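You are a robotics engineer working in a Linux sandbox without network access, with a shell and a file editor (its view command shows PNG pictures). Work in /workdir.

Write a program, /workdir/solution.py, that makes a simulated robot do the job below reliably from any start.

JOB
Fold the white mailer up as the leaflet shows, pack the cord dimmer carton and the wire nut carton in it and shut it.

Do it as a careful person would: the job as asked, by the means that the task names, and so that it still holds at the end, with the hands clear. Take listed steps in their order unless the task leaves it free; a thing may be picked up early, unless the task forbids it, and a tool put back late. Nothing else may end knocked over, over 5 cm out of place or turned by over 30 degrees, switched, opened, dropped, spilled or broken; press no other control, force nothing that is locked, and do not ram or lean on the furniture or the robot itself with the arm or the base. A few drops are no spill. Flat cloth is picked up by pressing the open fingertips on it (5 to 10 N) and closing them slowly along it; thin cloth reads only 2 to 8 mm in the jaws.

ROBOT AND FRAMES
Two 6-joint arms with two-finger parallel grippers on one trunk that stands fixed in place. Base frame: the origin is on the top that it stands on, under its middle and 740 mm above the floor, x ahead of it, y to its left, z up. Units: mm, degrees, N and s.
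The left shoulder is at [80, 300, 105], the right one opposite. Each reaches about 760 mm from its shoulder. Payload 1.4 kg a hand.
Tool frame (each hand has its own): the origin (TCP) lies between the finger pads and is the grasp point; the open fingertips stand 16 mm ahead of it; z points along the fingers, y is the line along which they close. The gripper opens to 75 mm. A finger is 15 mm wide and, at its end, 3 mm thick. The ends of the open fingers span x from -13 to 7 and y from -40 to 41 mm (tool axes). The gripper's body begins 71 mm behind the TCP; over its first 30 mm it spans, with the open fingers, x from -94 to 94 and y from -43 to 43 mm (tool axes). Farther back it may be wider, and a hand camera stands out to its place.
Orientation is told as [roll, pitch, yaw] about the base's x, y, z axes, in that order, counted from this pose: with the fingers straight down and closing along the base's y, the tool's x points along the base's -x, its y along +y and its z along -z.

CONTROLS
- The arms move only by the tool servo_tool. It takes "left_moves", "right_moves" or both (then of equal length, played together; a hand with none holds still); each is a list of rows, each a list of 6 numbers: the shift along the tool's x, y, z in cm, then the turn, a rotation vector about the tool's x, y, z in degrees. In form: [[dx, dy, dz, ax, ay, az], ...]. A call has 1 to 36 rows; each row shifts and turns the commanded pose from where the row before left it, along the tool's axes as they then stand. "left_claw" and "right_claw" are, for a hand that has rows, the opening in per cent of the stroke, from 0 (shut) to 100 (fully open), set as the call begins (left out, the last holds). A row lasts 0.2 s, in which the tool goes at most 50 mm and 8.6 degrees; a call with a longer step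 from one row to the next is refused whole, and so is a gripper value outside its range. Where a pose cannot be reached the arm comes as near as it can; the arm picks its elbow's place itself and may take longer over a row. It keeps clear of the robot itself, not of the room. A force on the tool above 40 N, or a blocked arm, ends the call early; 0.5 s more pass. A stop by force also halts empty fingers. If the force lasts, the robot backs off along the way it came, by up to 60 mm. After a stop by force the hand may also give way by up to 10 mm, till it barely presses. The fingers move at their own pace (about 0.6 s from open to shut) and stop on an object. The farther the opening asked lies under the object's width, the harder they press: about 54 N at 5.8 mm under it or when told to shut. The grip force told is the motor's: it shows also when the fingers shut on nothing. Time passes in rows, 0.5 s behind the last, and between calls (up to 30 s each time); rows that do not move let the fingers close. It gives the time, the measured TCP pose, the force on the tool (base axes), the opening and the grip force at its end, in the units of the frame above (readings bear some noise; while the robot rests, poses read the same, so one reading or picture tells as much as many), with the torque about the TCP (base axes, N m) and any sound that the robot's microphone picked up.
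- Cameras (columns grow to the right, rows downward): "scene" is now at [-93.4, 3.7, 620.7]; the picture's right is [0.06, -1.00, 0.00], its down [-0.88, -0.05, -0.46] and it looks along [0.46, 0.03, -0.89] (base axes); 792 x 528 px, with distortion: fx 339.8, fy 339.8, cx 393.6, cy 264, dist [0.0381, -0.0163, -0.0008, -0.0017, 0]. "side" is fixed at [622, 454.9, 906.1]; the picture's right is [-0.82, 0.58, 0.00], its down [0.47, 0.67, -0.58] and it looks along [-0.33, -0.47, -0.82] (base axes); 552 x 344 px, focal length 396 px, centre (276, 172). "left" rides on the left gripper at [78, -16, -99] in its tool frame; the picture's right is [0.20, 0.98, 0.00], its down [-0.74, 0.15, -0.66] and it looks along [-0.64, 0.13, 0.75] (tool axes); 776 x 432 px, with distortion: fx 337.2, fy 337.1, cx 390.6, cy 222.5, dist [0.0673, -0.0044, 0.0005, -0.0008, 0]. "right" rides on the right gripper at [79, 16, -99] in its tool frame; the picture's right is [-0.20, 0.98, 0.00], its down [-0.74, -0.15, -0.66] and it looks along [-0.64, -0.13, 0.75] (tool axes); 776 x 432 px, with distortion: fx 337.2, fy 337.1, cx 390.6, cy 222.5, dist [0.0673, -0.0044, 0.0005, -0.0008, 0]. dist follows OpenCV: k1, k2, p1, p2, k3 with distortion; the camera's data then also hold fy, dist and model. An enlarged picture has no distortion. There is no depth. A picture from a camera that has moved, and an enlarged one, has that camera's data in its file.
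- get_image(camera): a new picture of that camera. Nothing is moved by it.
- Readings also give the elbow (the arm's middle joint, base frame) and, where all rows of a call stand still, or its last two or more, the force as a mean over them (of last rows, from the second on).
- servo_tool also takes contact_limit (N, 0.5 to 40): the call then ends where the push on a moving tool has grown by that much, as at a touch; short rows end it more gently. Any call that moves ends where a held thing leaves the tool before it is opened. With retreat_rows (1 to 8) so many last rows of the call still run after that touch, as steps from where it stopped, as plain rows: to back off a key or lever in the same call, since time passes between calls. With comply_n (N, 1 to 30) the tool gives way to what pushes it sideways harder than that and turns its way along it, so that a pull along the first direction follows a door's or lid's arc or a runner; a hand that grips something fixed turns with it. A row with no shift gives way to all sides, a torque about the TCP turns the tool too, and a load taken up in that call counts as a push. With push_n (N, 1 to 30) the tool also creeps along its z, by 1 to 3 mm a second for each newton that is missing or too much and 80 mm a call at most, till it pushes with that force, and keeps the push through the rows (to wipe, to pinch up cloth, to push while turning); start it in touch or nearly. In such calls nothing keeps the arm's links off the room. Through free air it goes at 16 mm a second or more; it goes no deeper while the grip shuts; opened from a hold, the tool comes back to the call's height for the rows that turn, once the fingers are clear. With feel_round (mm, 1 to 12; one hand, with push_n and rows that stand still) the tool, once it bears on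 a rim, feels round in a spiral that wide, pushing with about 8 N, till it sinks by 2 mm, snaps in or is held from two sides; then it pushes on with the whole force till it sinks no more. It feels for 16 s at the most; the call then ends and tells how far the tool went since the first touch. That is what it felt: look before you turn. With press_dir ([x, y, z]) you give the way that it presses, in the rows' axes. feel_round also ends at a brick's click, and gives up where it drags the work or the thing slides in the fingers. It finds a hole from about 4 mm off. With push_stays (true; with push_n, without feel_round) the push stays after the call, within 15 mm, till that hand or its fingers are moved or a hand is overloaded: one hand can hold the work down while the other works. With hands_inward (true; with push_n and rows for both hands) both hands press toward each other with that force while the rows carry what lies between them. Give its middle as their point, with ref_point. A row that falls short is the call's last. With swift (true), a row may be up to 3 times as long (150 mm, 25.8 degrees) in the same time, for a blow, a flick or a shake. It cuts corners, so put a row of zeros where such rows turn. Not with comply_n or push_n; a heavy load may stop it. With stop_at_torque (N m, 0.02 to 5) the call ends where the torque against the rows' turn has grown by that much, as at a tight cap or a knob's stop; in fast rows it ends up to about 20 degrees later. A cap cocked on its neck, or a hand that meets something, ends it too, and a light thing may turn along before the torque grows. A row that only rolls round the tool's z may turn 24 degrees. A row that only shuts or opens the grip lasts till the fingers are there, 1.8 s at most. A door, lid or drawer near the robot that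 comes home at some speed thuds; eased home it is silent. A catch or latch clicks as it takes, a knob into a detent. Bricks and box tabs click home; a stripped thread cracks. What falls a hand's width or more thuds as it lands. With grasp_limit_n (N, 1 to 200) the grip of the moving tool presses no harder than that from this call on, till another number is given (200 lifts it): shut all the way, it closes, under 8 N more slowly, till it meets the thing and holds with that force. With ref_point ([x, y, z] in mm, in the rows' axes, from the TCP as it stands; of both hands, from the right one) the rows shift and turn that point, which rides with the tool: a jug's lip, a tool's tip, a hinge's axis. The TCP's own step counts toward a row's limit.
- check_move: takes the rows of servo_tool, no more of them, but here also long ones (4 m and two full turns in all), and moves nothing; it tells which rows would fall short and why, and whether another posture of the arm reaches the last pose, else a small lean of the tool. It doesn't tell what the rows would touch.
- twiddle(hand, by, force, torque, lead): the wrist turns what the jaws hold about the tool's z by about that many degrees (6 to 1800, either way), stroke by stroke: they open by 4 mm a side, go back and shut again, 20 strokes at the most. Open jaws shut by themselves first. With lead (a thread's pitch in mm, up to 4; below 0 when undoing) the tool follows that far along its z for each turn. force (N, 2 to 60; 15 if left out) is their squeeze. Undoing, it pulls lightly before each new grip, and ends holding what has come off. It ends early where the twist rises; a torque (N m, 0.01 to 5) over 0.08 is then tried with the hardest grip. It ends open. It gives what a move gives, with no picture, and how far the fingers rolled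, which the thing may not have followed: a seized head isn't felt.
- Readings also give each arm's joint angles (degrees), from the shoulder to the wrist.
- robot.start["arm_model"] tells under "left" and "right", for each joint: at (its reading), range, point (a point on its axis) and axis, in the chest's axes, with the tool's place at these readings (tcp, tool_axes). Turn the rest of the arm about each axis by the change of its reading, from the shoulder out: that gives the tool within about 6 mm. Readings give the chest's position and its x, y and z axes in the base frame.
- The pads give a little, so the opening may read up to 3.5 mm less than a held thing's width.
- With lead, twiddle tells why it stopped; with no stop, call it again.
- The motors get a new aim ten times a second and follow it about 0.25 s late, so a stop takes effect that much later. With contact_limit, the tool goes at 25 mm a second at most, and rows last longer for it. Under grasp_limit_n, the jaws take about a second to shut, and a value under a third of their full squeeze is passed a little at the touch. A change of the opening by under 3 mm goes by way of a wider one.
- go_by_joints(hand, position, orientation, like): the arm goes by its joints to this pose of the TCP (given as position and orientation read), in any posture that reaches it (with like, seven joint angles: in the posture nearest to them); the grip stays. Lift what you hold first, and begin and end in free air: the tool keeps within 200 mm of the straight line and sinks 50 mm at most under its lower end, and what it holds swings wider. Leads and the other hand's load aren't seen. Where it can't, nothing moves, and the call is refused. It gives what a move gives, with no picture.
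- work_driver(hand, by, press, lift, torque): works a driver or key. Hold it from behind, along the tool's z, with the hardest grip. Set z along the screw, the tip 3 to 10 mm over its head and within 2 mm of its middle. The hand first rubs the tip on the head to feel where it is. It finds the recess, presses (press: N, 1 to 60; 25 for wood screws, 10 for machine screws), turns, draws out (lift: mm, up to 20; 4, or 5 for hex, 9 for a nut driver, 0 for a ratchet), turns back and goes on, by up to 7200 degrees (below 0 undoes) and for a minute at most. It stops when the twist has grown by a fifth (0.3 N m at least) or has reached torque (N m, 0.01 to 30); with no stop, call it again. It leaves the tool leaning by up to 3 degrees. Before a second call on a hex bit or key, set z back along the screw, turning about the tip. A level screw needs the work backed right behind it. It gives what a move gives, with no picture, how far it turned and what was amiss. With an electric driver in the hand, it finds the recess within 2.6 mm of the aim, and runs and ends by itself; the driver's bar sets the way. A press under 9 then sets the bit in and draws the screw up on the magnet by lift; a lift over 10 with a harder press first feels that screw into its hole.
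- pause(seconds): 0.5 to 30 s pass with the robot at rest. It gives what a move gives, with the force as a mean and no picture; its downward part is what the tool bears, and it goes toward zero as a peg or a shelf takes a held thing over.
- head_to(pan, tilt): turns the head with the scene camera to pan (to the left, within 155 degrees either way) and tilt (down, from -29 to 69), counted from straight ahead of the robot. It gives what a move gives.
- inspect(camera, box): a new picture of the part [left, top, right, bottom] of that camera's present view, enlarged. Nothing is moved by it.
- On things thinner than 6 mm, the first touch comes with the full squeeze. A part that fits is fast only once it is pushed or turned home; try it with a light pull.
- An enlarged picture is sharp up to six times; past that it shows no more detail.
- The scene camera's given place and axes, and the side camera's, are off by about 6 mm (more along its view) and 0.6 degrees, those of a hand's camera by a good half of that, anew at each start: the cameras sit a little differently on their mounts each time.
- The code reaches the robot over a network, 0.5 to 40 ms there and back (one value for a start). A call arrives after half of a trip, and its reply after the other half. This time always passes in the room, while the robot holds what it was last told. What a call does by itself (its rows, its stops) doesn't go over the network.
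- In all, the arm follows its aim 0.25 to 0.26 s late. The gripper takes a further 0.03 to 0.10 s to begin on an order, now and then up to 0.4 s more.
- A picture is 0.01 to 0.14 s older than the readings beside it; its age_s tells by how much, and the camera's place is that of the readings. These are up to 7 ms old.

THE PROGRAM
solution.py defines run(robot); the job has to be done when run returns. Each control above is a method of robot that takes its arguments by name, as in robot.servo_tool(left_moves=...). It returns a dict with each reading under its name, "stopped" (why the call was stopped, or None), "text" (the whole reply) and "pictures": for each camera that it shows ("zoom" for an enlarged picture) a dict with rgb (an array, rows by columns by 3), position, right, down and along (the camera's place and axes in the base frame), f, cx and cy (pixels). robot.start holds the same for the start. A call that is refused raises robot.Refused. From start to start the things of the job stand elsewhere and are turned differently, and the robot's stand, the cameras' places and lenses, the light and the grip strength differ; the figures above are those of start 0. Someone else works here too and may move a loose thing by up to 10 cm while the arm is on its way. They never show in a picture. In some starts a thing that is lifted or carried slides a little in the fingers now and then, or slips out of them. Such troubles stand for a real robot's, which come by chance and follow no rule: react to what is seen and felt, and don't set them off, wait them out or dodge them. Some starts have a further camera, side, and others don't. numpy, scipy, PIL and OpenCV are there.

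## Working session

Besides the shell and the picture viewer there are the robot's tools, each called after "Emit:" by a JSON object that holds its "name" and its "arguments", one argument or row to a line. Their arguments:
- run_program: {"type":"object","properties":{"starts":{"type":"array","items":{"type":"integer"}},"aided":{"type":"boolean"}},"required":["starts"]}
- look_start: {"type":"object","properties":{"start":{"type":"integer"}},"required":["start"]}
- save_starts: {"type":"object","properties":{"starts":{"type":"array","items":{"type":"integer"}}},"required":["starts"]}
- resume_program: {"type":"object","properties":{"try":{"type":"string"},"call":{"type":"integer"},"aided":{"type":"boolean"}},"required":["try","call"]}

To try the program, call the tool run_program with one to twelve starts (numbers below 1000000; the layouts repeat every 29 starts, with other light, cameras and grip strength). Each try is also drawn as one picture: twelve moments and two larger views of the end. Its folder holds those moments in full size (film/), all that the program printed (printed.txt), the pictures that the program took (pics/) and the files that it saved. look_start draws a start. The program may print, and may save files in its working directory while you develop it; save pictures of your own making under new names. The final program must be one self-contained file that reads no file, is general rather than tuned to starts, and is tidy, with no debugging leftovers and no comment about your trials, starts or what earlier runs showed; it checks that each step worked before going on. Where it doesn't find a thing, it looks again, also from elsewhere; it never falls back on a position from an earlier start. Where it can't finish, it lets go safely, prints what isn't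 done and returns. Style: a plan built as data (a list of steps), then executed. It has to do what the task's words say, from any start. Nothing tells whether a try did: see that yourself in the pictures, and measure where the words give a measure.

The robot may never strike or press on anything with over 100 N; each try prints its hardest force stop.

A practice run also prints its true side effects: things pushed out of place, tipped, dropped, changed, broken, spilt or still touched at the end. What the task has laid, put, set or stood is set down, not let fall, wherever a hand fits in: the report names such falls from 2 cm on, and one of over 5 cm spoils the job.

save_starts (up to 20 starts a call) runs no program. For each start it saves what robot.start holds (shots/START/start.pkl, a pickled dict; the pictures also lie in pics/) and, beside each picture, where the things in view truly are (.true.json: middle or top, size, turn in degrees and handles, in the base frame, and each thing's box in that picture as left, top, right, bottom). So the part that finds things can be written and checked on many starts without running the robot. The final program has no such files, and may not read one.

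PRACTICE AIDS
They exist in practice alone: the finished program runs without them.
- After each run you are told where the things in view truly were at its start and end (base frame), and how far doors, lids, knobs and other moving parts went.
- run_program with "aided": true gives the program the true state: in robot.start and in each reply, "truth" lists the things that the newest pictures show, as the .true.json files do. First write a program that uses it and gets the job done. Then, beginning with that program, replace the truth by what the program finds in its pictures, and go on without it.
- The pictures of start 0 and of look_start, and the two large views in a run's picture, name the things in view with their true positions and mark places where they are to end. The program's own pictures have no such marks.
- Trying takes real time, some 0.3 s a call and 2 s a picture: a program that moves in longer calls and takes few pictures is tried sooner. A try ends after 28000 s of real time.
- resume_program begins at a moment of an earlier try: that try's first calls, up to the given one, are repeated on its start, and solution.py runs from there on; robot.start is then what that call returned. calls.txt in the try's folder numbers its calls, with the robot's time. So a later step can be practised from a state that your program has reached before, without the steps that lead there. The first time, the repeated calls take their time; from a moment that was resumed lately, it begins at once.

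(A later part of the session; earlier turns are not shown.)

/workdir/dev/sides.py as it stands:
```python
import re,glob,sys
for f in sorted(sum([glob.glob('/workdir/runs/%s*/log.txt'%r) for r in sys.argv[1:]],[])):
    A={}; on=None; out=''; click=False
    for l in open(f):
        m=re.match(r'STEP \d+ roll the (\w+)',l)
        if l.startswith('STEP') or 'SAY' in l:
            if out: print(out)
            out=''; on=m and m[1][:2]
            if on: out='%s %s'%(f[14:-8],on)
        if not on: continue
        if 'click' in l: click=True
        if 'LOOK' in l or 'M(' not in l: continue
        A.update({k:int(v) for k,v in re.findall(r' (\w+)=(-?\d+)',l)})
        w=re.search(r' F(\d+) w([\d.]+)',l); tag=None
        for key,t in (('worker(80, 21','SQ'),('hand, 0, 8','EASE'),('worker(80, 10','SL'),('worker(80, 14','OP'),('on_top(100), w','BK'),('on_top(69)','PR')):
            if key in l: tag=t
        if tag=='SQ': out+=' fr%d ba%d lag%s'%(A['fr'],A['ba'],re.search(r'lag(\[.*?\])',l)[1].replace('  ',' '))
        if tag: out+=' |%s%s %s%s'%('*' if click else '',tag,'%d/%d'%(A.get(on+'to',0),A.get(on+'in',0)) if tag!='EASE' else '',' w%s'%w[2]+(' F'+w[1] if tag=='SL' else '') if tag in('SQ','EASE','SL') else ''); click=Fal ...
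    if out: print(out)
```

```bash
cd /workdir; cat src/g_ready.py src/i_shut.py; cat dev/h.py; cat /tmp/force.py
```

```text
# ---------------------------------------------------------------- getting ready

WORK = flat(280, 0, 30)


def find_blank(job):
    for pan, tilt in ((0, 62), (35, 55), (-35, 55)):
        job.reply = job.robot.head_to(pan=pan, tilt=tilt)
        view = job.view()
        score, job.box = search(view, view.card(), card_faces({}), flat(250, 50, 0), range(0, 360, 6), 380, 6)
        if score > 0.4:
            break
    else:
        raise Trouble('the flat mailer is not seen')
    if gap(job.box, WORK)[0] > 340 or gap(job.box, WORK)[1] > 100:
        raise Stuck('the mailer does not lie where both hands can work on it')
    if pan:
        job.reply = job.robot.head_to(pan=0, tilt=62)
    for hand in SIDE:
        job.anchor(hand)
    job.park(45)
    job.view()


def calibrate(job, count):
    """Takes pictures of the blank until `count` from each hand agree, and fits the robot's errors to them."""
    calibration = job.calibration
    job.park(45)
    calibration.blanks.append([*job.box[:2, 3], yaw_of(job.box)])
    if not calibration.add(job.close_view()):
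        raise Trouble('the blank is not well seen')
    agree = calibration.solve()
    for hand in SIDE:
        kept, blank = len(calibration.sightings), flat(*calibration.blanks[-1])
        for T in viewpoints(job.arm[hand], blank, count + 2 - agree[hand], len(calibration.blanks)):
            job.travel({hand: T})
            calibration.add(job.view(hand))
        job.park(45)
        job.box = blank
        job.look()
        if np.greater(gap(job.box, blank), (4, 1.2)).any():
            del calibration.sightings[kept:]
            raise Trouble('the mailer was moved')
        agree = calibration.solve()
    job.wide.pose = calibration.camera(*job.wide.sight)
    if min(agree[hand] for hand in SIDE) < 0.6 * count or not agree['scene']:
        raise Trouble('too few pictures agree')


def survey(job):
    """Maps the table top and chooses a place for the box where all of its floor is borne."""
    for swung in (45, 0):
        job.park(swung)
        job.map_table(job.view())
    column, row = map_cells((0, 0))
    job.table_edge = MAP_STEP * (job.table_top()[row, column:].sum() - 0.5)
    job.home = flat(min(job.table_edge - 58, 285), 0, 180)
    if job.home[0, 3] < 235:
        raise Trouble('the table is too narrow')


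def grasp(arm, place, play=0):
    """How to take a carton across its width, and the room there is on its way to the box. Where there is
    no room for a straight grip, it may be askew, leaning or off the middle by `play`, if that is given."""
    ways = itertools.product(np.linspace(-play, play, 5), (0, -30, 30), (0, -12, 12, -22, 22)) if play else [(0, 0, 0)]
    options = []
    for (shift, skew, lean), s in itertools.product(ways, (1, -1)):
        T = place @ flat(shift, 0, skew) @ tool((0, 0, 5), s * X, (lean, 0))
        room = min(arm.room(T), arm.room(raised(T, 55)))
        if room > 0 and not (shift or skew):
            way = arm.along(raised(T, 25), sided(arm.hand, tool((290, 260, 30), Y)))
            room = min(room, 8 + min(map(arm.room, way)))
        options.append((min(room, 10) + room / 1000 - (abs(shift) + abs(skew) + abs(lean)) / 6, T, room))
    return max(options, key=lambda option: option[0])[1:]


def take(job, name, place, play=0):
    """Grips a carton, after a look from close by. Gives the hand and its pose against the carton."""
    hand = 'left' if place[1, 3] > 0 else 'right'
    for _ in range(4):
        grip = inv(place) @ grasp(job.arm[hand], place, play)[0]
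        job.reach({hand: raised(place @ grip, 55)}, {hand: 75}, grasp_limit_n=200)
        seen = job.spot(job.view(hand), name, place, 130)
        if seen is None:
            raise Trouble('the %s is gone' % name)
        seen = min(seen, seen @ HALF_TURN, key=lambda T: gap(place, T)[1])
        there, place = np.less(gap(place, seen), (20, 15)).all(), seen
        if there:
            job.go(hand, raised(place @ grip, 35), place @ grip, mm=20)
            job.grip(hand, 0, 22)
            if -5 < job.width(hand) - CARTONS[name].size[1] < (22 if play else 5):
                return hand, grip
            break
    raise Trouble('the %s is not in the fingers' % name)


def needed_room(job):
    """For each cell of the table's map, how far it is from where the blank or a hand will pass."""
    free = np.ones(job.seen.shape, 'u1')
    for K in [job.box] + line(job.box, WORK, 15, 4):
        for points, _ in card_faces({}):
            cv2.fillConvexPoly(free, map_cells(apply(K, points)), 0)
    for x in (job.home[0, 3], 310):
        cv2.circle(free, map_cells((x, 0)).tolist(), 230 // MAP_STEP, 0, -1)
    cv2.fillConvexPoly(free, cv2.convexHull(map_cells(apply(job.home, block((-45, 30), (-275, 275), [0])))), 0)
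    return cv2.distanceTransform(free, cv2.DIST_L2, 5) * MAP_STEP


def least_under(distances, name, places):
    """For each place of a carton, the least of the map's distances under it."""
    length, width, _ = CARTONS[name].size
    outline = block(np.linspace(-length, length, 5) / 2, np.linspace(-width, width, 3) / 2, [0])
    cells = np.clip(map_cells([apply(place, outline) for place in places]), 0, len(distances) - 1)
    return distances[cells[..., 1], cells[..., 0]].min(1)


def free_places(job, arm, name, place):
    """Places for a carton that are out of the way and from which it can be taken again, the best first."""
    bare = cv2.medianBlur((job.bare | ~job.seen).astype('u1'), 5)
    cv2.circle(bare, map_cells(place[:3, 3]).tolist(), int(CARTONS[name].size[0] / 2 + 25) // MAP_STEP, 1, -1)
    cv2.rectangle(bare, *map_cells([arm.foot - PLATE, arm.foot + PLATE]).tolist(), 0, -1)
    bare = cv2.distanceTransform(bare & job.table_top(), cv2.DIST_L2, 5) * MAP_STEP
    spots = np.array([flat(x, y * SIDE[arm.hand], yaw)
                      for x, y, yaw in itertools.product(range(-30, 330, 10), range(120, 560, 10), range(0, 180, 15))])
    margins = least_under(np.minimum(bare, needed_room(job)), name, spots)
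    merits = np.minimum(margins, 30) - np.linalg.norm(spots[:, :3, 3] - place[:3, 3], axis=1) / 40
    return (spots[k] for k in np.argsort(-merits) if margins[k] > 6 and grasp(arm, spots[k])[1] > 12)


def clear_away(job, name):
    """Moves a carton aside if it lies in the way of the folding, or where it cannot be taken upright."""
    place = job.find_carton(name)
    arm = job.arm['left' if place[1, 3] > 0 else 'right']
    if least_under(needed_room(job), name, [place]) > 12 and grasp(arm, place)[1] > 6:
        job.cartons[name] = place
        return
    spots = free_places(job, arm, name, place)
    hand, grip = take(job, name, place, 0.3 * CARTONS[name].size[0])
    goals = (spot @ K @ grip for spot in itertools.islice(spots, 150) for K in (np.eye(4), HALF_TURN))
    lifted = raised(job.goal(hand), 16)
    ways = (arm.along(lifted, raised(T, 16), bulge) for T in goals if arm.room(T) > 5 for bulge in (0, 55, 105))
    way = next((way for way in ways if min(map(arm.room, way)) > -5), None)
    if way is None:
        raise Trouble('there is no free place for the %s' % name)
    goal = raised(way[-1], -16)
    job.play({hand: [lifted] + way + line(way[-1], raised(goal, -1), 8)}, carrying=True)
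    job.grip(hand, 75)
    job.go(hand, raised(goal, 55))
    job.cartons[name] = level(goal @ inv(grip))


def press_points(job, path):
    """For both hands, a pose on the blank that has room all along its path."""
    stages, options = path[::max(1, len(path) // 3)] + path[-1:], {}
    for hand, arm in job.arm.items():
        options[hand] = []
        for point, spin in itertools.product(((0, 118), (0, 180), (82, 108), (85, 55), (-85, 108), (-85, 55), (-170, 55)),
                                             range(0, 360, 30)):
            T = sided(hand, tool((*point, 3), toward(spin)))
            room = min(arm.room(P) for P in [K @ T for K in stages] + [raised(K @ T, 50) for K in (path[0], path[-1])])
            if room > 0 and (path[-1] @ T)[0, 3] < min(job.table_edge - 15, 345):
                options[hand].append((min(room, 25) - abs(spin - 180) / 40 - abs(point[0]) / 40, T))
    pairs = [(a + b, {'left': A, 'right': B}) for (a, A), (b, B) in itertools.product(*options.values())
             if cdist(apply(A, HAND), apply(B, HAND)).min() > 100 and gap(A, B)[0] > 200]
    if not pairs:
        raise Trouble('the hands cannot both reach the blank')
    return max(pairs, key=lambda pair: pair[0])[1]


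def draw_blank(job):
    """Draws the blank under both hands' fingertips to where it is folded."""
    for _ in range(3):
        job.look()
        if np.less(gap(job.box, WORK), (14, 5)).all():
            return
        path = [job.box] + line(job.box, WORK, 12, 3)
        holds = press_points(job, path)
        job.reach({h: raised(job.box @ T, 50) for h, T in holds.items()}, {h: 30 for h in SIDE})
        job.confirm()
        job.go_both({h: raised(job.box @ T, 8) for h, T in holds.items()})
        job.go_both({h: raised(job.box @ T, -3.5) for h, T in holds.items()}, mm=6)
        job.steer({h: [raised(K @ T, -3.5) for K in path[1:]] for h, T in holds.items()}, (1, 1, 0))
        job.go_both({h: raised(WORK @ T, -3.5) for h, T in holds.items()})
        job.go_both({h: raised(WORK @ T, 50) for h, T in holds.items()})
        job.box = WORK
        job.park(45)
    raise Trouble('the blank does not follow the fingers')


# ---------------------------------------------------------------- packing

def packed(job, name):
    """Whether the carton's colour is seen in the box."""
    colour, (length, width, height), under = CARTONS[name]
    view, inside = job.close_view(), apply(job.box, block(range(-46, 47), range(-76, 77), [under + height]))
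    return sample(view.tinted(colour), view.project(inside)[None]).sum() > 0.3 * length * width


def pack(job, name):
    """Carries a carton low over the table, lifts it over the side wall and sets it down inside."""
    if packed(job, name):
        return
    hand, _ = take(job, name, job.find_carton(name))
    height = CARTONS[name].level
    inside, over, beside, low = (job.on(hand, tool(point, Y)) for point in (
        (-2, 0, height + 5), (-12, 0, 87), (-12, 250, 87), (-12, 250, 30)))
    lifted = raised(job.goal(hand), 25)
    ways = [job.arm[hand].along(lifted, low, bulge) for bulge in (0, 40)]
    job.play({hand: [lifted] + max(ways, key=lambda way: min(5, *map(job.arm[hand].room, way)))}, carrying=True)
    try:
        job.confirm()
        job.go(hand, beside, over, raised(inside, 45 - height), carrying=True)
        job.go(hand, raised(inside, -1), mm=12, carrying=True)
    except Trouble:
        if job.width(hand) > 30:
            job.go(hand, *([over, beside] if gap(job.now(hand), low)[0] > 80 else []), low, raised(low, -26))
        raise
    job.grip(hand, job.width(hand) + 6)
    job.go(hand, raised(inside, 45 - height), over, beside)
    job.park()
    job.look()
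    if not packed(job, name):
        raise Trouble('the %s is not seen in the box' % name)


# ---------------------------------------------------------------- the lid

@contextmanager
def wall_held(job, hand, approach, width):
    """Holds the box down by a side wall with the other hand, while this one begins at `approach`."""
    def at(y, z):
        return job.on(other, placed((0, y, z), leaning(90, 35, 180), (1.5, 1.5, 16)))

    other = OTHER[hand]
    job.reach({other: at(111, 95), hand: approach}, {other: 0, hand: width})
    job.confirm()
    job.steer({other: line(job.goal(other), at(84, 71))}, (1, 1, 0), rows=2, rounds=2)
    job.go(other, raised(job.goal(other), -7), job.arm[other].loaded(at(84, 66), -24 * Z))
    if gap(job.now(other), at(84, 66))[0] > 15:
        raise Trouble('the finger slipped off the side wall')
    yield
    job.go(other, at(84, 66), at(111, 95))


def crease_wings(job):
    """Folds both wings as far as a pinch allows, each hand holding the lid for the other."""
    def wing(hand, angle):
        F = panel('left wing', {'back': job.angles['back'], 'left wing': angle})
        return job.on(hand, F @ pointing((-172.5, -105, 1.5), toward(237), toward(327)))

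    first = {h: wing(h, job.angles[h + ' wing']) for h in SIDE}
    job.reach({h: backed(T, 45) for h, T in first.items()}, dict.fromkeys(SIDE, 36))
    job.confirm()
    job.go_both(first)
    job.play({h: [T] * 3 for h, T in first.items()}, dict.fromkeys(SIDE, 0))
    job.play({h: [wing(h, a) for a in np.linspace(job.angles[h + ' wing'], 45, 8)] for h in SIDE})
    for hand in SIDE:
        job.play({hand: [wing(hand, a) for a in np.linspace(52, 107, 9)]})
        job.wait(6)
        job.play({hand: [wing(hand, a) for a in np.linspace(100, 45, 9)]})
    job.go_both({h: wing(h, 52) for h in SIDE})
    job.play({h: [wing(h, 52)] * 2 for h in SIDE}, dict.fromkeys(SIDE, 30))
    job.go_both({h: backed(wing(h, 52), 50) for h in SIDE})


def squeeze_wing(job, hand):
    """Squeezes a wing flat against the lid for a moment, so that it springs back to square."""
    def astride(y):
        return job.on(hand, panel('back', job.angles) @ pointing((-172.5, -y, 1.5), toward(252), toward(342)))

    with wall_held(job, hand, astride(135), 75):
        job.go(hand, astride(50), mm=10)
        job.grip(hand, 0)
        job.go(hand, astride(135), width=min(job.width(hand) + 17, 75), mm=10)


def fold_flap(job):
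    """Bends the lid's crease once and folds the flap only so far that it stays springy and holds the lid."""
    def at(lid, flap):
        F = panel('flap', {'back': job.angles['back'], 'lid': lid, 'flap': flap})
        return job.on('left', F @ pointing((-245.6, -48, 1.5), toward(240), toward(330)))

    first = at(job.angles['lid'], job.angles['flap'])
    with wall_held(job, 'left', backed(first, 50), 44):
        job.go('left', first)
        pinch(job, 'left', 'flap')
        knots = (15, 3), (30, 8), (28, 28), (18, 50), (8, 70), (3, 85), (5, 60), (9, 42)
        job.go('left', *[at(*knot) for knot in knots], deg=6)
        release(job, 'left', 30, 50)


def open_lid(job):
    """Hooks a fingertip under the flap from the side and bends the lid back, so that it stands up again."""
    def at(lid, flap, under=0, out=0):
        F = panel('flap', {'back': job.angles['back'], 'lid': lid, 'flap': flap})
        return job.on('left', placed(apply(F, (-245.6, -72.7 - out, 3 + under)), leaning(90, 52, 240), (7, 0, -4)))

    now = job.angles['lid'], job.angles['flap']
    with wall_held(job, 'left', at(*now, 14, 45), 0):
        job.go('left', at(*now, 14), *[at(*knot) for knot in np.linspace(now, (-45, now[1] - 20), 12)], mm=12)
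        job.wait(8)
        job.go('left', *[at(*knot) for knot in np.linspace((-40, now[1] - 20), (20, now[1]), 6)], at(20, now[1], 0, 45))


# The lid's angle, the flap's angle and the tool's lean, with the back wall drawn against its stop.
CURL = ((6, 50, 27), (14, 66, 22), (23, 86, 20), (32, 101, 17), (41, 109, 17))
TUCK = ((48, 112, 17), (55, 110, 17), (62, 105, 17))
DRAWN = 91


def shut_lid(job):
    """Draws the lid down by its flap, tucks the flap in behind the front wall and presses the lid home."""
    def on_flap(lid, flap, tilt, back=DRAWN, along=38, off=0):
        F = panel('flap', {'back': back, 'lid': lid, 'flap': flap})
        return job.on('left', placed(apply(F, (-213.6 - along, -35, -off)), leaning(180, tilt, 90), (1, -25, 16)))

    def on_lid(lid, tilt, width=62):
        F = panel('lid', {'back': DRAWN, 'lid': lid})
        return job.on('left', placed(apply(F, (-168.5, -35, 0)), leaning(180, tilt, 90), (1, width / 2, 16)))

    if job.angles['lid'] > 25:
        open_lid(job)
        job.park()
        job.look({'lid': 10, 'flap': 40})
    now = job.angles['lid'], job.angles['flap']
    behind, touch = on_flap(*now, 35, job.angles['back'], 42, 16), on_flap(*now, 32, job.angles['back'], 40)
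    curl = [touch] + [on_flap(*knot) for knot in CURL]
    with wall_held(job, 'left', pose(-100 * job.box[:3, 1]) @ behind, 50):
        job.go('left', behind, touch)
        if job.steer({'left': [T for A, B in zip(curl, curl[1:]) for T in line(A, B, 6)]}, rows=3) > 4:
            raise Trouble('the lid catches')
        lead = pose(0.9 * (job.goal('left') - curl[-1])[:3, 3])
        job.go('left', *[lead @ on_flap(lid, flap + job.angles['front'] - 86, tilt) for lid, flap, tilt in TUCK], mm=8)
        job.go('left', on_lid(72, 12, 50), on_lid(79, 6, 50), mm=6)
        job.go('left', on_lid(90, -5), width=62, mm=6)
        job.go('left', job.arm['left'].loaded(on_lid(90, -5), -8 * Z, (1, 31, 16)))
        job.wait(10)
        job.go('left', on_lid(90, -5), raised(on_lid(90, -5), 25), mm=5)
        job.go('left', raised(on_lid(90, 10), 60))


# ======== development harness ========
import pickle, glob, os, time, traceback
np.set_printoptions(precision=1, suppress=True, linewidth=200)
USE_TRUTH = False
STOP_AFTER = FORCE = None
os.makedirs('views', exist_ok=True)
_f = open('log.txt', 'w', buffering=1); _S = dict(n=0, step='', truth={}, K=np.eye(4), job=None)
def log(*a): print(*a, file=_f)
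def short(n): return ''.join(w[:2] for w in n.split())
def tname(n): return n[13:].replace(' wall top', ' top').replace('lid wing', 'wing').replace(' wall', '').replace('tuck ', '')
def tangles(): return {tname(n): t['now'] for n, t in _S['truth'].items() if 'now' in t and n.startswith('white mailer')}
def tbox():
    t = _S['truth'].get('white mailer'); return t and flat(t['centre'][0], t['centre'][1], t['yaw'] - 90)
def tstr():
    t = _S['truth'].get('white mailer')
    if not t: return ''
    return 'M(%d %d %d %d t%d) ' % (*t['centre'], t['yaw'] - 90, t['tilt']) + ' '.join('%s=%.0f' % (short(n), a) for n, a in tangles().items() if abs(a) > 2.5 and abs(a - _S.get('shown', {}).get(n, 0)) > 2)
class Spy:
    def __init__(s, robot): s.r, s.start, s.Refused = robot, robot.start, robot.Refused; s.note(robot.start)
    def note(s, r):
        for t in r.get('truth') or []:
            o = _S['truth'].get(t['name'])
            if o and 'size' in t and 'centre' in t and 'inside' not in t['name'] and np.linalg.norm(np.subtract(o['centre'], t['centre'])) > 12 and t['name'] != 'white mailer': log('   MOVED', t['name'], o['centre'], t['centre'], t.get('yaw'), t.get('tilt'))
            _S['truth'][t['name']] = t
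    def __getattr__(s, n):
        def f(**k):
            r = getattr(s.r, n)(**k); s.note(r); _S['last'] = r
            if n in ('servo_tool', 'go_by_joints', 'pause'):
                fr = [x for x in traceback.extract_stack()[:-1] if x.name not in ('go', 'travel', 'go_both', 'grip', 'play', 'reach', 'steer', 'wait', 'both', 'pinch', 'release', '__enter__', '__exit__', 'f', 'anchor', 'park')][-1]
                _S['pend'] = (fr.name, fr.line[:38], [h for h in SIDE if h + '_moves' in k or k.get('hand') == h], n)
                t = ' | '.join(l for l in r['text'].split('\n') if l and not l.startswith(('t:', 'left_', 'right_', 'chest', 'head', 'truth')) and 'joints allow' not in l and not l.startswith('stops so far'))[:300]
                if t: log('   TEXT', t)
            return r
        return f
def after(self):
    if 'pend' not in _S: return
    name, src, hands, n = _S.pop('pend'); o = '%6.1f %-38s' % (self.reply['t'], src if n != 'go_by_joints' else 'ANCHOR')
    for h in hands:
        B = inv(self.box); T, C = B @ self.now(h), B @ self.goal(h)
        o += ' %s %s lag%s F%.0f w%.1f' % (h[0], apply(T, TIP).round().astype(int), (apply(T, TIP) - apply(C, TIP)).round().astype(int), np.linalg.norm(self.reply[h + '_ft_force']), self.width(h))
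    log(o, tstr()); _S['shown'] = {**_S.get('shown', {}), **{n: a for n, a in tangles().items() if abs(a - _S.get('shown', {}).get(n, 0)) > 2}}
def wrap(cls, name):
    old = getattr(cls, name)
    def f(self, *a, **k):
        try: return old(self, *a, **k)
        finally: after(self)
    setattr(cls, name, f)
for _n in ('play', 'wait', 'anchor'): wrap(Rig, _n)
def keep(job, view, tag, **more):
    _S['n'] += 1
    pickle.dump(dict(picture=view.lens, reply={k: v for k, v in job.reply.items() if k not in ('pictures', 'truth')}, camera=view.sight[0], pose=view.pose, truth=dict(_S['truth']), K=_S['K'], box=job.box, angles=dict(job.angles), step=_S['step'], **more), open('views/%03d_%s.pkl' % (_S['n'], tag), 'wb'))
def verdict(job, tag):
    T = tbox(); o = '  %s box(%.1f %.1f %.1f)' % (tag, *job.box[:2, 3], yaw_of(job.box))
    if T is not None:
        d = untwist(inv(_S['K'] @ T) @ job.box); A = tangles()
        o += ' err(%.1f %.1f %.1f) ' % tuple(d[[0, 1, 5]]) + ' '.join('%s=%.0f/%.0f' % (short(n), job.angles[n], a) for n, a in A.items() if abs(job.angles[n] - a) > 2.5)
    else: o += ' '.join(' %s=%.0f' % (short(n), a) for n, a in job.angles.items() if abs(a) > 2)
    log(o)
_look, _cv, _confirm, _spot = Job.look, Job.close_view, Job.confirm, Job.spot
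def cv(self, *a, **k):
    v = _cv(self, *a, **k); keep(self, v, _S.get('why', 'x'), expected=_S.get('expected')); return v
def look(self, expected=(), *a, **k):
    _S['why'], _S['expected'] = 'look', dict(expected); c = time.process_time()
    if USE_TRUTH and (self.angles or expected):
        self.view(); old = self.box, Counter(self.angles); dict.update(self.angles, expected); self.close_view(); self.angles = Counter({n: a for n, a in tangles().items() if abs(a) > 1}); self.box = _S['K'] @ tbox(); r = None
    else:
        r = _look(self, expected, *a, **k)
    if not any(self.angles.values()) and tbox() is not None: _S['K'] = self.box @ inv(tbox())
    verdict(self, 'LOOK cpu%.1f' % (time.process_time() - c)); return r
def confirm(self, *a, **k):
    _S['why'], _S['expected'] = 'confirm', None
    if USE_TRUTH:
        self.close_view()
        if np.greater(gap(_S['K'] @ tbox(), self.box), (9, 4)).any(): raise Trouble('the mailer was moved')
    else: return _confirm(self, *a, **k)
def spot(self, view, name, guess, radius):
    P = _spot(self, view, name, guess, radius); t = _S['truth'].get(name); keep(self, view, 'spot', name=name, guess=guess)
    log('  SPOT', view.sight[0], name[:4], None if P is None else (P[:3, 3].round(), round(yaw_of(P))), t and ((_S['K'] @ pose(t['centre']))[:3, 3].round(), t['yaw'])); return P
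Job.look, Job.close_view, Job.confirm, Job.spot = look, cv, confirm, spot
_solve = Calibration.solve
def solve(self):
    r = _solve(self); log('  CAL', dict(r), 'of', dict(Counter(s[0][0] for s in self.sightings)), 'scene', self.scene, *[self.arms[h].errors[0] for h in SIDE]); return r
Calibration.solve = solve
_perform = perform
def perform(job, step, *a):
    k = PLAN.index(step); _S['step'] = step.what
    if k < _S.get('first', 0): return
    if STOP_AFTER is not None and k > STOP_AFTER: raise Stuck('dev stop')
    state = {n: v for n, v in job.__dict__.items() if n not in ('robot', 'reply', 'wide')}
    pickle.dump((k, job.reply['t'], job.reply['left_position'], job.reply['right_position']), open('views/key_%02d.pkl' % k, 'wb'))
    pickle.dump((_S['K'], {h: job.arm[h].errors for h in SIDE}, job.calibration.scene, job.calibration.sightings, job.calibration.blanks, {n: v for n, v in state.items() if n not in ('arm', 'calibration')}), open('views/state_%02d.pkl' % k, 'wb'))
    log('STEP %d %s t=%.1f' % (k, step.what, job.reply['t'])); _S['shown'] = {}
    try: return _perform(job, step, *a)
    except Exception as e: log('  EXC', repr(e), traceback.format_exc()[-700:] if not isinstance(e, (Stuck, Trouble)) else ''); raise
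_print = print
def print(*a, **k):
    if 'file' not in k: _print('  SAY', *a, file=_f)
    _print(*a, **k)
_init = Job.__init__
def init(self, robot):
    _init(self, Spy(robot)); r = robot.start
    if r['t'] > 0 and FORCE:
        _S['first'] = FORCE[1]
        _S['K'], E, self.calibration.scene, self.calibration.sightings, self.calibration.blanks, st = pickle.load(open('/workdir/runs/%s/views/state_%02d.pkl' % FORCE[:2], 'rb'))
        for h in SIDE: self.arm[h].errors = E[h]
        st.pop('aim'); self.__dict__.update(st); self.view(); self.look(FORCE[2]); self.look(FORCE[2])
    elif r['t'] > 0:
        for f in sorted(glob.glob('/workdir/runs/*/views/key_*.pkl'), reverse=True):
            k, t, L, R = pickle.load(open(f, 'rb'))
            if -0.3 < r['t'] - t < 6 and np.allclose(L, r['left_position'], atol=.6) and np.allclose(R, r['right_position'], atol=.6) and k == _S.setdefault('first', k):
                _S['K'], E, self.calibration.scene, self.calibration.sightings, self.calibration.blanks, st = pickle.load(open(f.replace('key_', 'state_'), 'rb'))
                for h in SIDE: self.arm[h].errors = E[h]
                self.__dict__.update(st); self.view(); log('restored', f); break
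        else: raise SystemExit('no state')
Job.__init__ = init
FORCE = ('071_start36', 23, {'back': 91, 'lid': 91, 'flap': 88})
```

```bash
cd /workdir; python3 dev/sides.py 071 072; awk '/^STEP 16/,/^STEP 17/' runs/072_start76/log.txt | cut -c1-200 | head -60
```

```text
071_start35 le fr84 ba87 lag[-4 0 3] |SQ 68/112 w8.4 |EASE  w9.0 |*SL 83/98 w9.4 F13 |OP 83/98 |BK 83/98 |PR 92/87
071_start35 ri fr85 ba91 lag[-2 -2 2] |SQ 67/113 w8.4 |EASE  w9.0 |*SL 82/98 w9.3 F13 |OP 82/98 |BK 82/98 |PR 91/88
071_start36 le fr84 ba86 lag[-1 -1 3] |SQ 70/111 w8.6 |EASE  w8.6 |SL 70/111 w8.6 F28 |OP 70/111 |BK 70/111 |PR 70/108
071_start36 ri fr85 ba91 lag[-2 -1 2] |SQ 68/112 w8.4 |EASE  w8.9 |*SL 82/98 w9.5 F7 |OP 82/98 |BK 82/98 |PR 91/88
071_start38 le fr85 ba91 lag[-3 1 4] |SQ 70/110 w8.5 |EASE  w9.0 |*SL 81/99 w9.5 F6 |OP 81/99 |BK 81/99 |PR 90/89
071_start38 ri fr86 ba89 lag[-1 0 3] |SQ 70/110 w8.5 |EASE  w9.0 |*SL 82/99 w9.2 F9 |OP 82/99 |BK 82/99 |PR 91/88
071_start41 le fr86 ba85 lag[-3 1 2] |SQ 69/111 w8.4 |EASE  w8.9 |*SL 82/98 w9.2 F12 |OP 82/98 |BK 82/98 |PR 91/88
071_start41 ri fr86 ba91 lag[-4 -2 2] |SQ 69/112 w8.4 |EASE  w8.9 |*SL 82/98 w9.2 F13 |OP 82/98 |BK 82/98 |PR 92/88
071_start46 le fr84 ba86 lag[-1 -1 3] |SQ 70/110 w8.6 |EASE  w9.0 |*SL 82/99 w9.4 F14 |OP 82/99 |BK 82/99 |PR 91/88
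071_start46 ri fr85 ba91 lag[-3 -2 2] |SQ 68/112 w8.6 |EASE  w9.0 |*SL 82/98 w9.4 F14 |OP 82/98 |BK 82/98 |PR 92/88
071_start48 le fr86 ba84 lag[-2 -1 0] |SQ 69/111 w8.4 |EASE  w9.0 |SL 76/104 w9.3 F14 |OP 76/104 |BK 76/104 |*PR 92/87
071_start48 ri fr85 ba91 lag[-4 1 3] |SQ 67/113 w8.4 |EASE  w9.0 |*SL 82/98 w9.3 F7 |OP 82/98 |BK 82/98 |PR 91/88
071_start49 le fr84 ba91 lag[-2 1 2] |SQ 67/113 w8.4 |EASE  w8.9 |*SL 81/100 w9.3 F7 |OP 81/100 |BK 81/100 |PR 91/89
071_start49 ri fr85 ba91 lag[-4 -2 3] |SQ 67/113 w8.4 |EASE  w8.9 |*SL 81/99 w9.5 F7 |OP 81/99 |BK 81/99 |PR 91/88
071_start56 le fr85 ba86 lag[-3 1 2] |SQ 69/111 w8.6 |EASE  w9.1 |*SL 82/99 w9.4 F11 |OP 82/99 |BK 82/99 |PR 92/88
071_start56 ri fr86 ba91 lag[-3 -2 3] |SQ 68/112 w8.6 |EASE  w9.1 |*SL 81/100 w9.4 F11 |OP 81/100 |BK 81/100 |PR 91/88
071_start57 le fr85 ba91 lag[-2 3 2] |SQ 71/110 w8.5 |EASE  w9.2 |*SL 82/98 w9.4 F17 |OP 82/98 |BK 82/98 |PR 91/89
071_start57 ri fr86 ba91 lag[-2 -3 4] |SQ 70/110 w8.5 |EASE  w9.2 |*SL 83/97 w9.3 F14 |OP 83/97 |BK 83/97 |PR 91/88
072_start58 le fr83 ba91 lag[-3 2 -2] |SQ 69/112 w8.4 |EASE  w9.0 |SL 79/101 w9.3 F13 |OP 79/101 |BK 79/101 |*PR 91/89
072_start58 ri fr84 ba91 lag[-4 -2 3] |SQ 66/114 w8.4 |EASE  w9.0 |*SL 81/100 w9.3 F14 |OP 81/100 |BK 81/100 |PR 90/90
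072_start60 le fr82 ba91 lag[-3 2 1] |SQ 70/110 w8.5 |EASE  w9.2 |SL 79/102 w9.4 F13 |OP 79/102 |BK 79/102 |*PR 89/90
072_start60 ri fr84 ba91 lag[-2 -2 1] |SQ 67/113 w8.3 |EASE  w9.0 |SL 78/102 w9.4 F13 |OP 78/102 |BK 78/102 |*PR 91/89
072_start62 le fr82 ba90 lag[-2 1 3] |SQ 67/113 w8.5 |EASE  w9.0 |*SL 80/100 w9.4 F17 |OP 80/100 |BK 80/100 |PR 88/91
072_start62 ri fr83 ba90 lag[-2 -2 3] |SQ 68/112 w8.5 |EASE  w9.2 |*SL 80/100 w9.5 F17 |OP 80/100 |BK 80/100 |PR 90/90
072_start63 le fr83 ba91 lag[-4 2 3] |SQ 67/113 w8.5 |EASE  w9.0 |*SL 80/100 w9.2 F12 |OP 80/100 |BK 80/100 |PR 89/91
072_start63 ri fr84 ba91 lag[-3 -2 0] |SQ 69/111 w9.0 |EASE  w8.5 |*SL 80/100 w9.2 F13 |OP 80/100 |BK 80/100 |PR 91/89
072_start66 le fr83 ba91 lag[-2 2 2] |SQ 69/111 w8.5 |EASE  w9.0 |SL 79/101 w9.3 F11 |OP 79/101 |BK 79/101 |*PR 90/90
072_start66 ri fr84 ba91 lag[-2 -1 1] |SQ 70/111 w8.4 |EASE  w9.0 |*SL 80/100 w9.3 F12 |OP 80/100 |BK 80/100 |PR 92/88
072_start68 le fr82 ba91 lag[-2 1 0] |SQ 69/111 w8.5 |EASE  w9.0 |SL 77/103 w9.2 F11 |OP 77/103 |BK 77/103 |*PR 89/90
072_start68 ri fr84 ba90 lag[-1 0 2] |SQ 68/112 w8.5 |EASE  w9.0 |*SL 80/100 w9.2 F12 |OP 80/100 |BK 80/100 |PR 91/88
072_start69 le fr82 ba90 lag[-1 1 1] |SQ 68/112 w8.4 |EASE  w9.1 |SL 79/102 w9.2 F12 |OP 79/102 |BK 79/102 |*PR 89/90
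072_start69 ri fr84 ba91 lag[-2 -2 2] |SQ 69/111 w8.5 |EASE  w9.1 |SL 75/105 w9.2 F10 |OP 75/105 |BK 75/105 |*PR 90/89
072_start71 le fr82 ba91 lag[-1 1 4] |SQ 68/112 w8.4 |EASE  w9.0 |SL 78/103 w9.3 F12 |OP 78/103 |BK 78/103 |*PR 87/92
072_start71 ri fr83 ba91 lag[-3 -2 2] |SQ 70/110 w8.7 |EASE  w9.0 |*SL 81/99 w9.3 F11 |OP 81/99 |BK 81/99 |PR 90/89
072_start72 le fr82 ba91 lag[-1 0 2] |SQ 68/112 w8.3 |EASE  w9.0 |SL 72/109 w9.3 F12 |OP 68/101 |BK 46/63 |PR 46/75
072_start73 le fr82 ba91 lag[-3 2 3] |SQ 69/111 w8.6 |EASE  w9.2 |*SL 81/100 w9.2 F13 |OP 81/100 |BK 81/100 |PR 88/91
072_start73 ri fr84 ba91 lag[-3 -2 3] |SQ 69/111 w8.6 |EASE  w9.2 |*SL 80/100 w9.2 F14 |OP 80/100 |BK 80/100 |PR 90/89
072_start76 le fr83 ba91 lag[-2 2 2] |SQ 68/112 w8.6 |EASE  w8.6 |*SL 81/100 w9.2 F14 |OP 81/100 |BK 81/100 |PR 90/89
072_start76 ri fr84 ba90 lag[-3 -2 3] |SQ 69/111 w8.6 |EASE  w8.6 |SL 69/111 w8.6 F26 |OP 69/107 |BK 49/62 |PR 45/74
STEP 16 roll the right side wall in t=497.3
 503.0 job.reach({other: turn(apply(near, TIP l [ -66 -131  128] lag[ 1 -1  0] F2 w49.8 r [ 12 251  59] lag[ 0  1 -1] F2 w0.0 M(288 0 2 -182 t0) rifrea=88 fr=84 lefrea=89 leou=90 ribaea=87 ba=84 leto=
 505.0 job.go_both({other: holder(lean), hand l [-63 -67 107] lag[ 1 -1  1] F1 w49.8 r [ 12 241   6] lag[0 1 0] F1 w0.0 M(288 0 2 -182 t0) 
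 506.5 pinch(job, other, 'lid')               l [-63 -66 107] lag[1 0 1] F1 w2.3 M(288 0 2 -182 t0) 
 507.5 job.go(other, upright, raised(tipped,  l [-62 -76 109] lag[ 0 -1 -1] F1 w2.3 M(288 2 9 -182 t4) 
 509.0 job.go(hand, worker(197, 5, 48, -3, -1 r [ 12 200   4] lag[ 0  3 -1] F6 w0.0 M(289 5 8 -182 t4) 
 510.9 job.go(other, upright, job.arm[other]. l [-62 -70 102] lag[-3 18 33] F19 w2.3 M(289 3 3 -182 t2) riou=6 rito=5 riin=5 li=4
 515.4 job.go(hand, *[worker(*k) for k in RAI r [ 12  72 111] lag[ 0  4 -1] F2 w0.0 M(289 3 4 -182 t3) riou=90 rito=13 riin=10 ribaea=90
 516.5 job.go(hand, worker(*RAISE[-1], 50), w r [ 12  93 102] lag[0 2 0] F2 w50.5 M(289 3 4 -182 t3) rifrea=91 rito=18
 518.4 job.go(hand, *[worker(*k, 50) for k in r [ 1 68 63] lag[ 1 -2  1] F1 w50.5 M(289 3 4 -182 t3) rito=86
 519.1 job.go(other, job.arm[other].loaded(ho l [-48 -68 104] lag[-11  10  23] F15 w2.3 M(289 3 2 -182 t0) 
 520.8 job.go(hand, *[worker(*k, 50) for k in r [-12  62  25] lag[-3 -4  3] F1 w50.5 M(289 2 2 -182 t0) rito=92 riin=45 ba=90
 521.7 job.go(hand, worker(59, 20, 0, 41, 9,  r [-12  72  23] lag[-3 -3  3] F3 w31.7 M(289 2 2 -182 t0) riin=62
 523.0 job.go(hand, worker(80, 21, 0, 39, 9,  r [-12  83  24] lag[-3 -2  3] F2 w8.6 M(289 2 2 -182 t0) rito=69 riin=111
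 523.9 job.grip(hand, 0, 8, 2)                r [-12  83  24] lag[-3 -2  3] F2 w8.6 M(289 2 2 -182 t0) 
 525.2 job.go(hand, worker(80, 10, 0, 39, 9,  r [-12  84  19] lag[-3 -1  9] F26 w8.6 M(289 2 2 -182 t0) 
 526.4 job.go(hand, worker(80, 14, 0, 39, 9,  r [-10  86  16] lag[-1  1  2] F1 w29.7 M(289 2 2 -182 t0) riin=107
 527.5 job.go(hand, backed(job.goal(hand), 80 r [42 86 76] lag[0 1 0] F0 w29.7 M(289 2 2 -182 t0) 
 530.8 job.go(hand, on_top(100), width=0)     r [ -1  84 101] lag[-1  1  1] F1 w0.0 M(288 1 2 -182 t0) rifrea=87 riou=51 rito=49 riin=62 ribaea=87
 532.1 job.go(hand, on_top(69), on_top(66), j r [ 2 82 65] lag[-19   2  15] F23 w0.0 M(288 1 2 -182 t0) rifrea=96 rito=45 riin=74
 534.4 job.go(other, holder(90), holder(83),  l [-59 -67 106] lag[ 6 -1  0] F6 w2.3 M(289 1 2 -182 t0) rifrea=103 riou=55 li=-8
 535.9 job.grip(other, 44)                    l [-62 -66 105] lag[ 2  0 -1] F0 w44.2 M(289 1 2 -182 t0) 
 537.0 job.go(other, backed(holder(85), 73))  l [ -62 -135  131] lag[ 1 -1  1] F2 w44.2 M(289 1 2 -182 t0) rito=43 riin=76 ribaea=89
 538.1 job.go(hand, on_top(66), on_top(100))  r [-1 85 99] lag[-1  1 -1] F1 w0.0 M(289 1 2 -182 t0) rifrea=88 riou=51 rito=46 riin=62 ribaea=87
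 539.3 self.go(hand, T, width=max(self.width( l [ -61 -136  132] lag[ 0 -1  0] F1 w52.1 M(289 1 2 -182 t0) 
 540.8 self.go(hand, next((way for way in way l [ -60 -136  191] lag[ 1 -1 -1] F1 w52.1 M(289 1 2 -182 t0) 
 542.0 self.go(hand, T, width=max(self.width( r [-1 85 99] lag[0 1 0] F1 w26.1 M(289 1 2 -182 t0) 
 543.5 self.go(hand, next((way for way in way r [ 22  85 165] lag[ 1  1 -1] F1 w26.1 M(289 1 2 -182 t0) 
 546.4 self.park()                            l [  24 -305  149] lag[ 2 -2 -1] F1 w52.1 r [  3 296 151] lag[0 0 1] F1 w26.1 M(289 1 2 -182 t0) 
  SAY roll the right side wall in: the tab did not click into its slot; trying again
  LOOK cpu2.4 box(283.0 -2.2 178.4) err(1.4 0.4 -0.2) riou=56/51 rito=55/46 riin=47/62 lebaea=87/89
 552.0 job.reach({other: turn(apply(near, TIP l [ -53 -131  130] lag[ 1 -1  0] F1 w50.2 r [ 13 251  60] lag[1 1 0] F1 w0.0 M(289 1 2 -182 t0) 
 553.9 job.go_both({other: holder(lean), hand l [-52 -66 107] lag[2 0 1] F2 w50.2 r [ 13 241   6] lag[1 1 0] F1 w0.0 M(289 1 2 -182 t0) 
 555.8 pinch(job, other, 'lid')               l [-52 -66 106] lag[ 2  0 -1] F1 w2.3 M(288 1 2 -182 t0) 
 556.7 job.go(other, upright, raised(tipped,  l [-54 -76 110] lag[ 0 -1 -1] F1 w2.3 M(291 4 11 -181 t4) 
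 558.2 job.go(hand, worker(197, 5, 48, -3, -1 r [ 12 197   4] lag[ 0  0 -1] F0 w0.0 M(291 4 10 -181 t4) 
 560.1 job.go(other, upright, job.arm[other]. l [-50 -70 101] lag[-3 18 32] F17 w2.3 M(289 3 2 -181 t0) 
 564.6 job.go(hand, *[worker(*k) for k in RAI r [ 13  69 112] lag[1 1 0] F0 w0.0 M(289 3 2 -181 t0) 
 565.7 job.go(hand, worker(*RAISE[-1], 50), w r [ 13  92 102] lag[1 1 1] F1 w50.2 M(289 3 2 -182 t0) 
 567.4 job.go(hand, *[worker(*k, 50) for k in r [ 1 71 70] lag[1 1 9] F31 w49.8 M(291 3 2 -181 t0) rifrea=92 rito=72 riin=46
 568.1 job.go(other, job.arm[other].loaded(ho l [-47 -69 103] lag[-10  10  22] F15 w2.3 M(291 3 2 -180 t0) 
   TEXT stopped in row 4 (right hand): the force on the tool passed its limit at 42 N (the readings are from after the stop); the commanded pose is now the measured one
 571.1 job.go(hand, *[worker(*k, 50) for k in l [-51 -69 102] lag[-15  10  21] F14 w2.3 r [-11  80  23] lag[-2 14  1] F3 w50.2 M(297 5 2 -182 t0) fr=89 riou=13 rito=92 riin=80 ribaea=94
 572.0 job.go(hand, worker(59, 20, 0, 41, 9,  r [-1 69 16] lag[ 8 -6 -4] F2 w32.0 M(297 5 2 -182 t0) rifrea=88 fr=84 riou=25 rito=85 riin=97 ribaea=91
 573.2 job.go(hand, worker(80, 21, 0, 39, 9,  r [ 0 82 15] lag[ 9 -3 -6] F2 w2.0 M(296 3 2 -181 t0) rifrea=91 riou=19 rito=79 riin=100
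 574.6 job.grip(hand, 0, 8, 2)                r [ 0 81 15] lag[ 9 -4 -6] F2 w2.6 M(296 3 2 -181 t0) 
 575.9 job.go(hand, worker(80, 10, 0, 39, 9,  r [ 1 82 10] lag[10 -3  0] F23 w2.6 M(296 3 2 -181 t0) riou=23
 576.6 job.go(hand, worker(80, 14, 0, 39, 9,  r [-1 72 11] lag[  8 -13  -3] F2 w29.7 M(295 3 2 -181 t0) rifrea=89 riou=15 riin=104 ribaea=89
 577.7 job.go(hand, backed(job.goal(hand), 80 r [48 84 71] lag[ 7 -1 -5] F1 w29.7 M(286 2 2 -183 t1) riou=24 rito=49 riin=58
 581.0 job.go(hand, on_top(100), width=0)     r [ 6 81 94] lag[ 6 -2 -6] F1 w0.0 M(286 2 2 -183 t1) 
 582.3 job.go(hand, on_top(69), on_top(66), j r [16 79 51] lag[-5 -1  1] F7 w0.0 M(284 3 2 -184 t0) riou=26 lewi=3
 584.6 job.go(other, holder(90), holder(83),  l [-59 -66 105] lag[ 5  0 -1] F2 w2.3 M(282 2 2 -184 t0) fr=89
 586.1 job.grip(other, 44)                    l [-59 -66 102] lag[ 6  0 -3] F2 w44.2 M(277 3 2 -186 t0) fr=91
 587.2 job.go(other, backed(holder(85), 73))  l [ -58 -136  128] lag[ 5 -1 -3] F2 w44.2 M(277 3 2 -186 t0) ba=84
 588.3 job.go(hand, on_top(66), on_top(100))  r [ 7 82 92] lag[ 7 -2 -8] F1 w0.0 M(277 3 2 -186 t0) 
 589.5 self.go(hand, T, width=max(self.width( l [ -54 -136  126] lag[ 4  0 -2] F0 w52.1 M(277 3 2 -186 t0) 
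 591.0 self.go(hand, next((way for way in way l [ -55 -136  184] lag[ 3  0 -4] F0 w52.1 M(277 3 2 -186 t0) 
 592.2 self.go(hand, T, width=max(self.width( r [13 80 87] lag[ 6 -2 -5] F1 w26.1 M(277 3 2 -186 t0) 
 593.7 self.go(hand, next((way for way in way r [ 28  81 153] lag[ 4 -1 -6] F1 w26.1 M(277 3 2 -186 t0) 
 596.5 self.park()                            l [  25 -302  150] lag[ 3 -1  0] F1 w52.1 r [  5 297 142] lag[ 0 -1 -8] F1 w26.1 M(277 3 2 -186 t0) 
```

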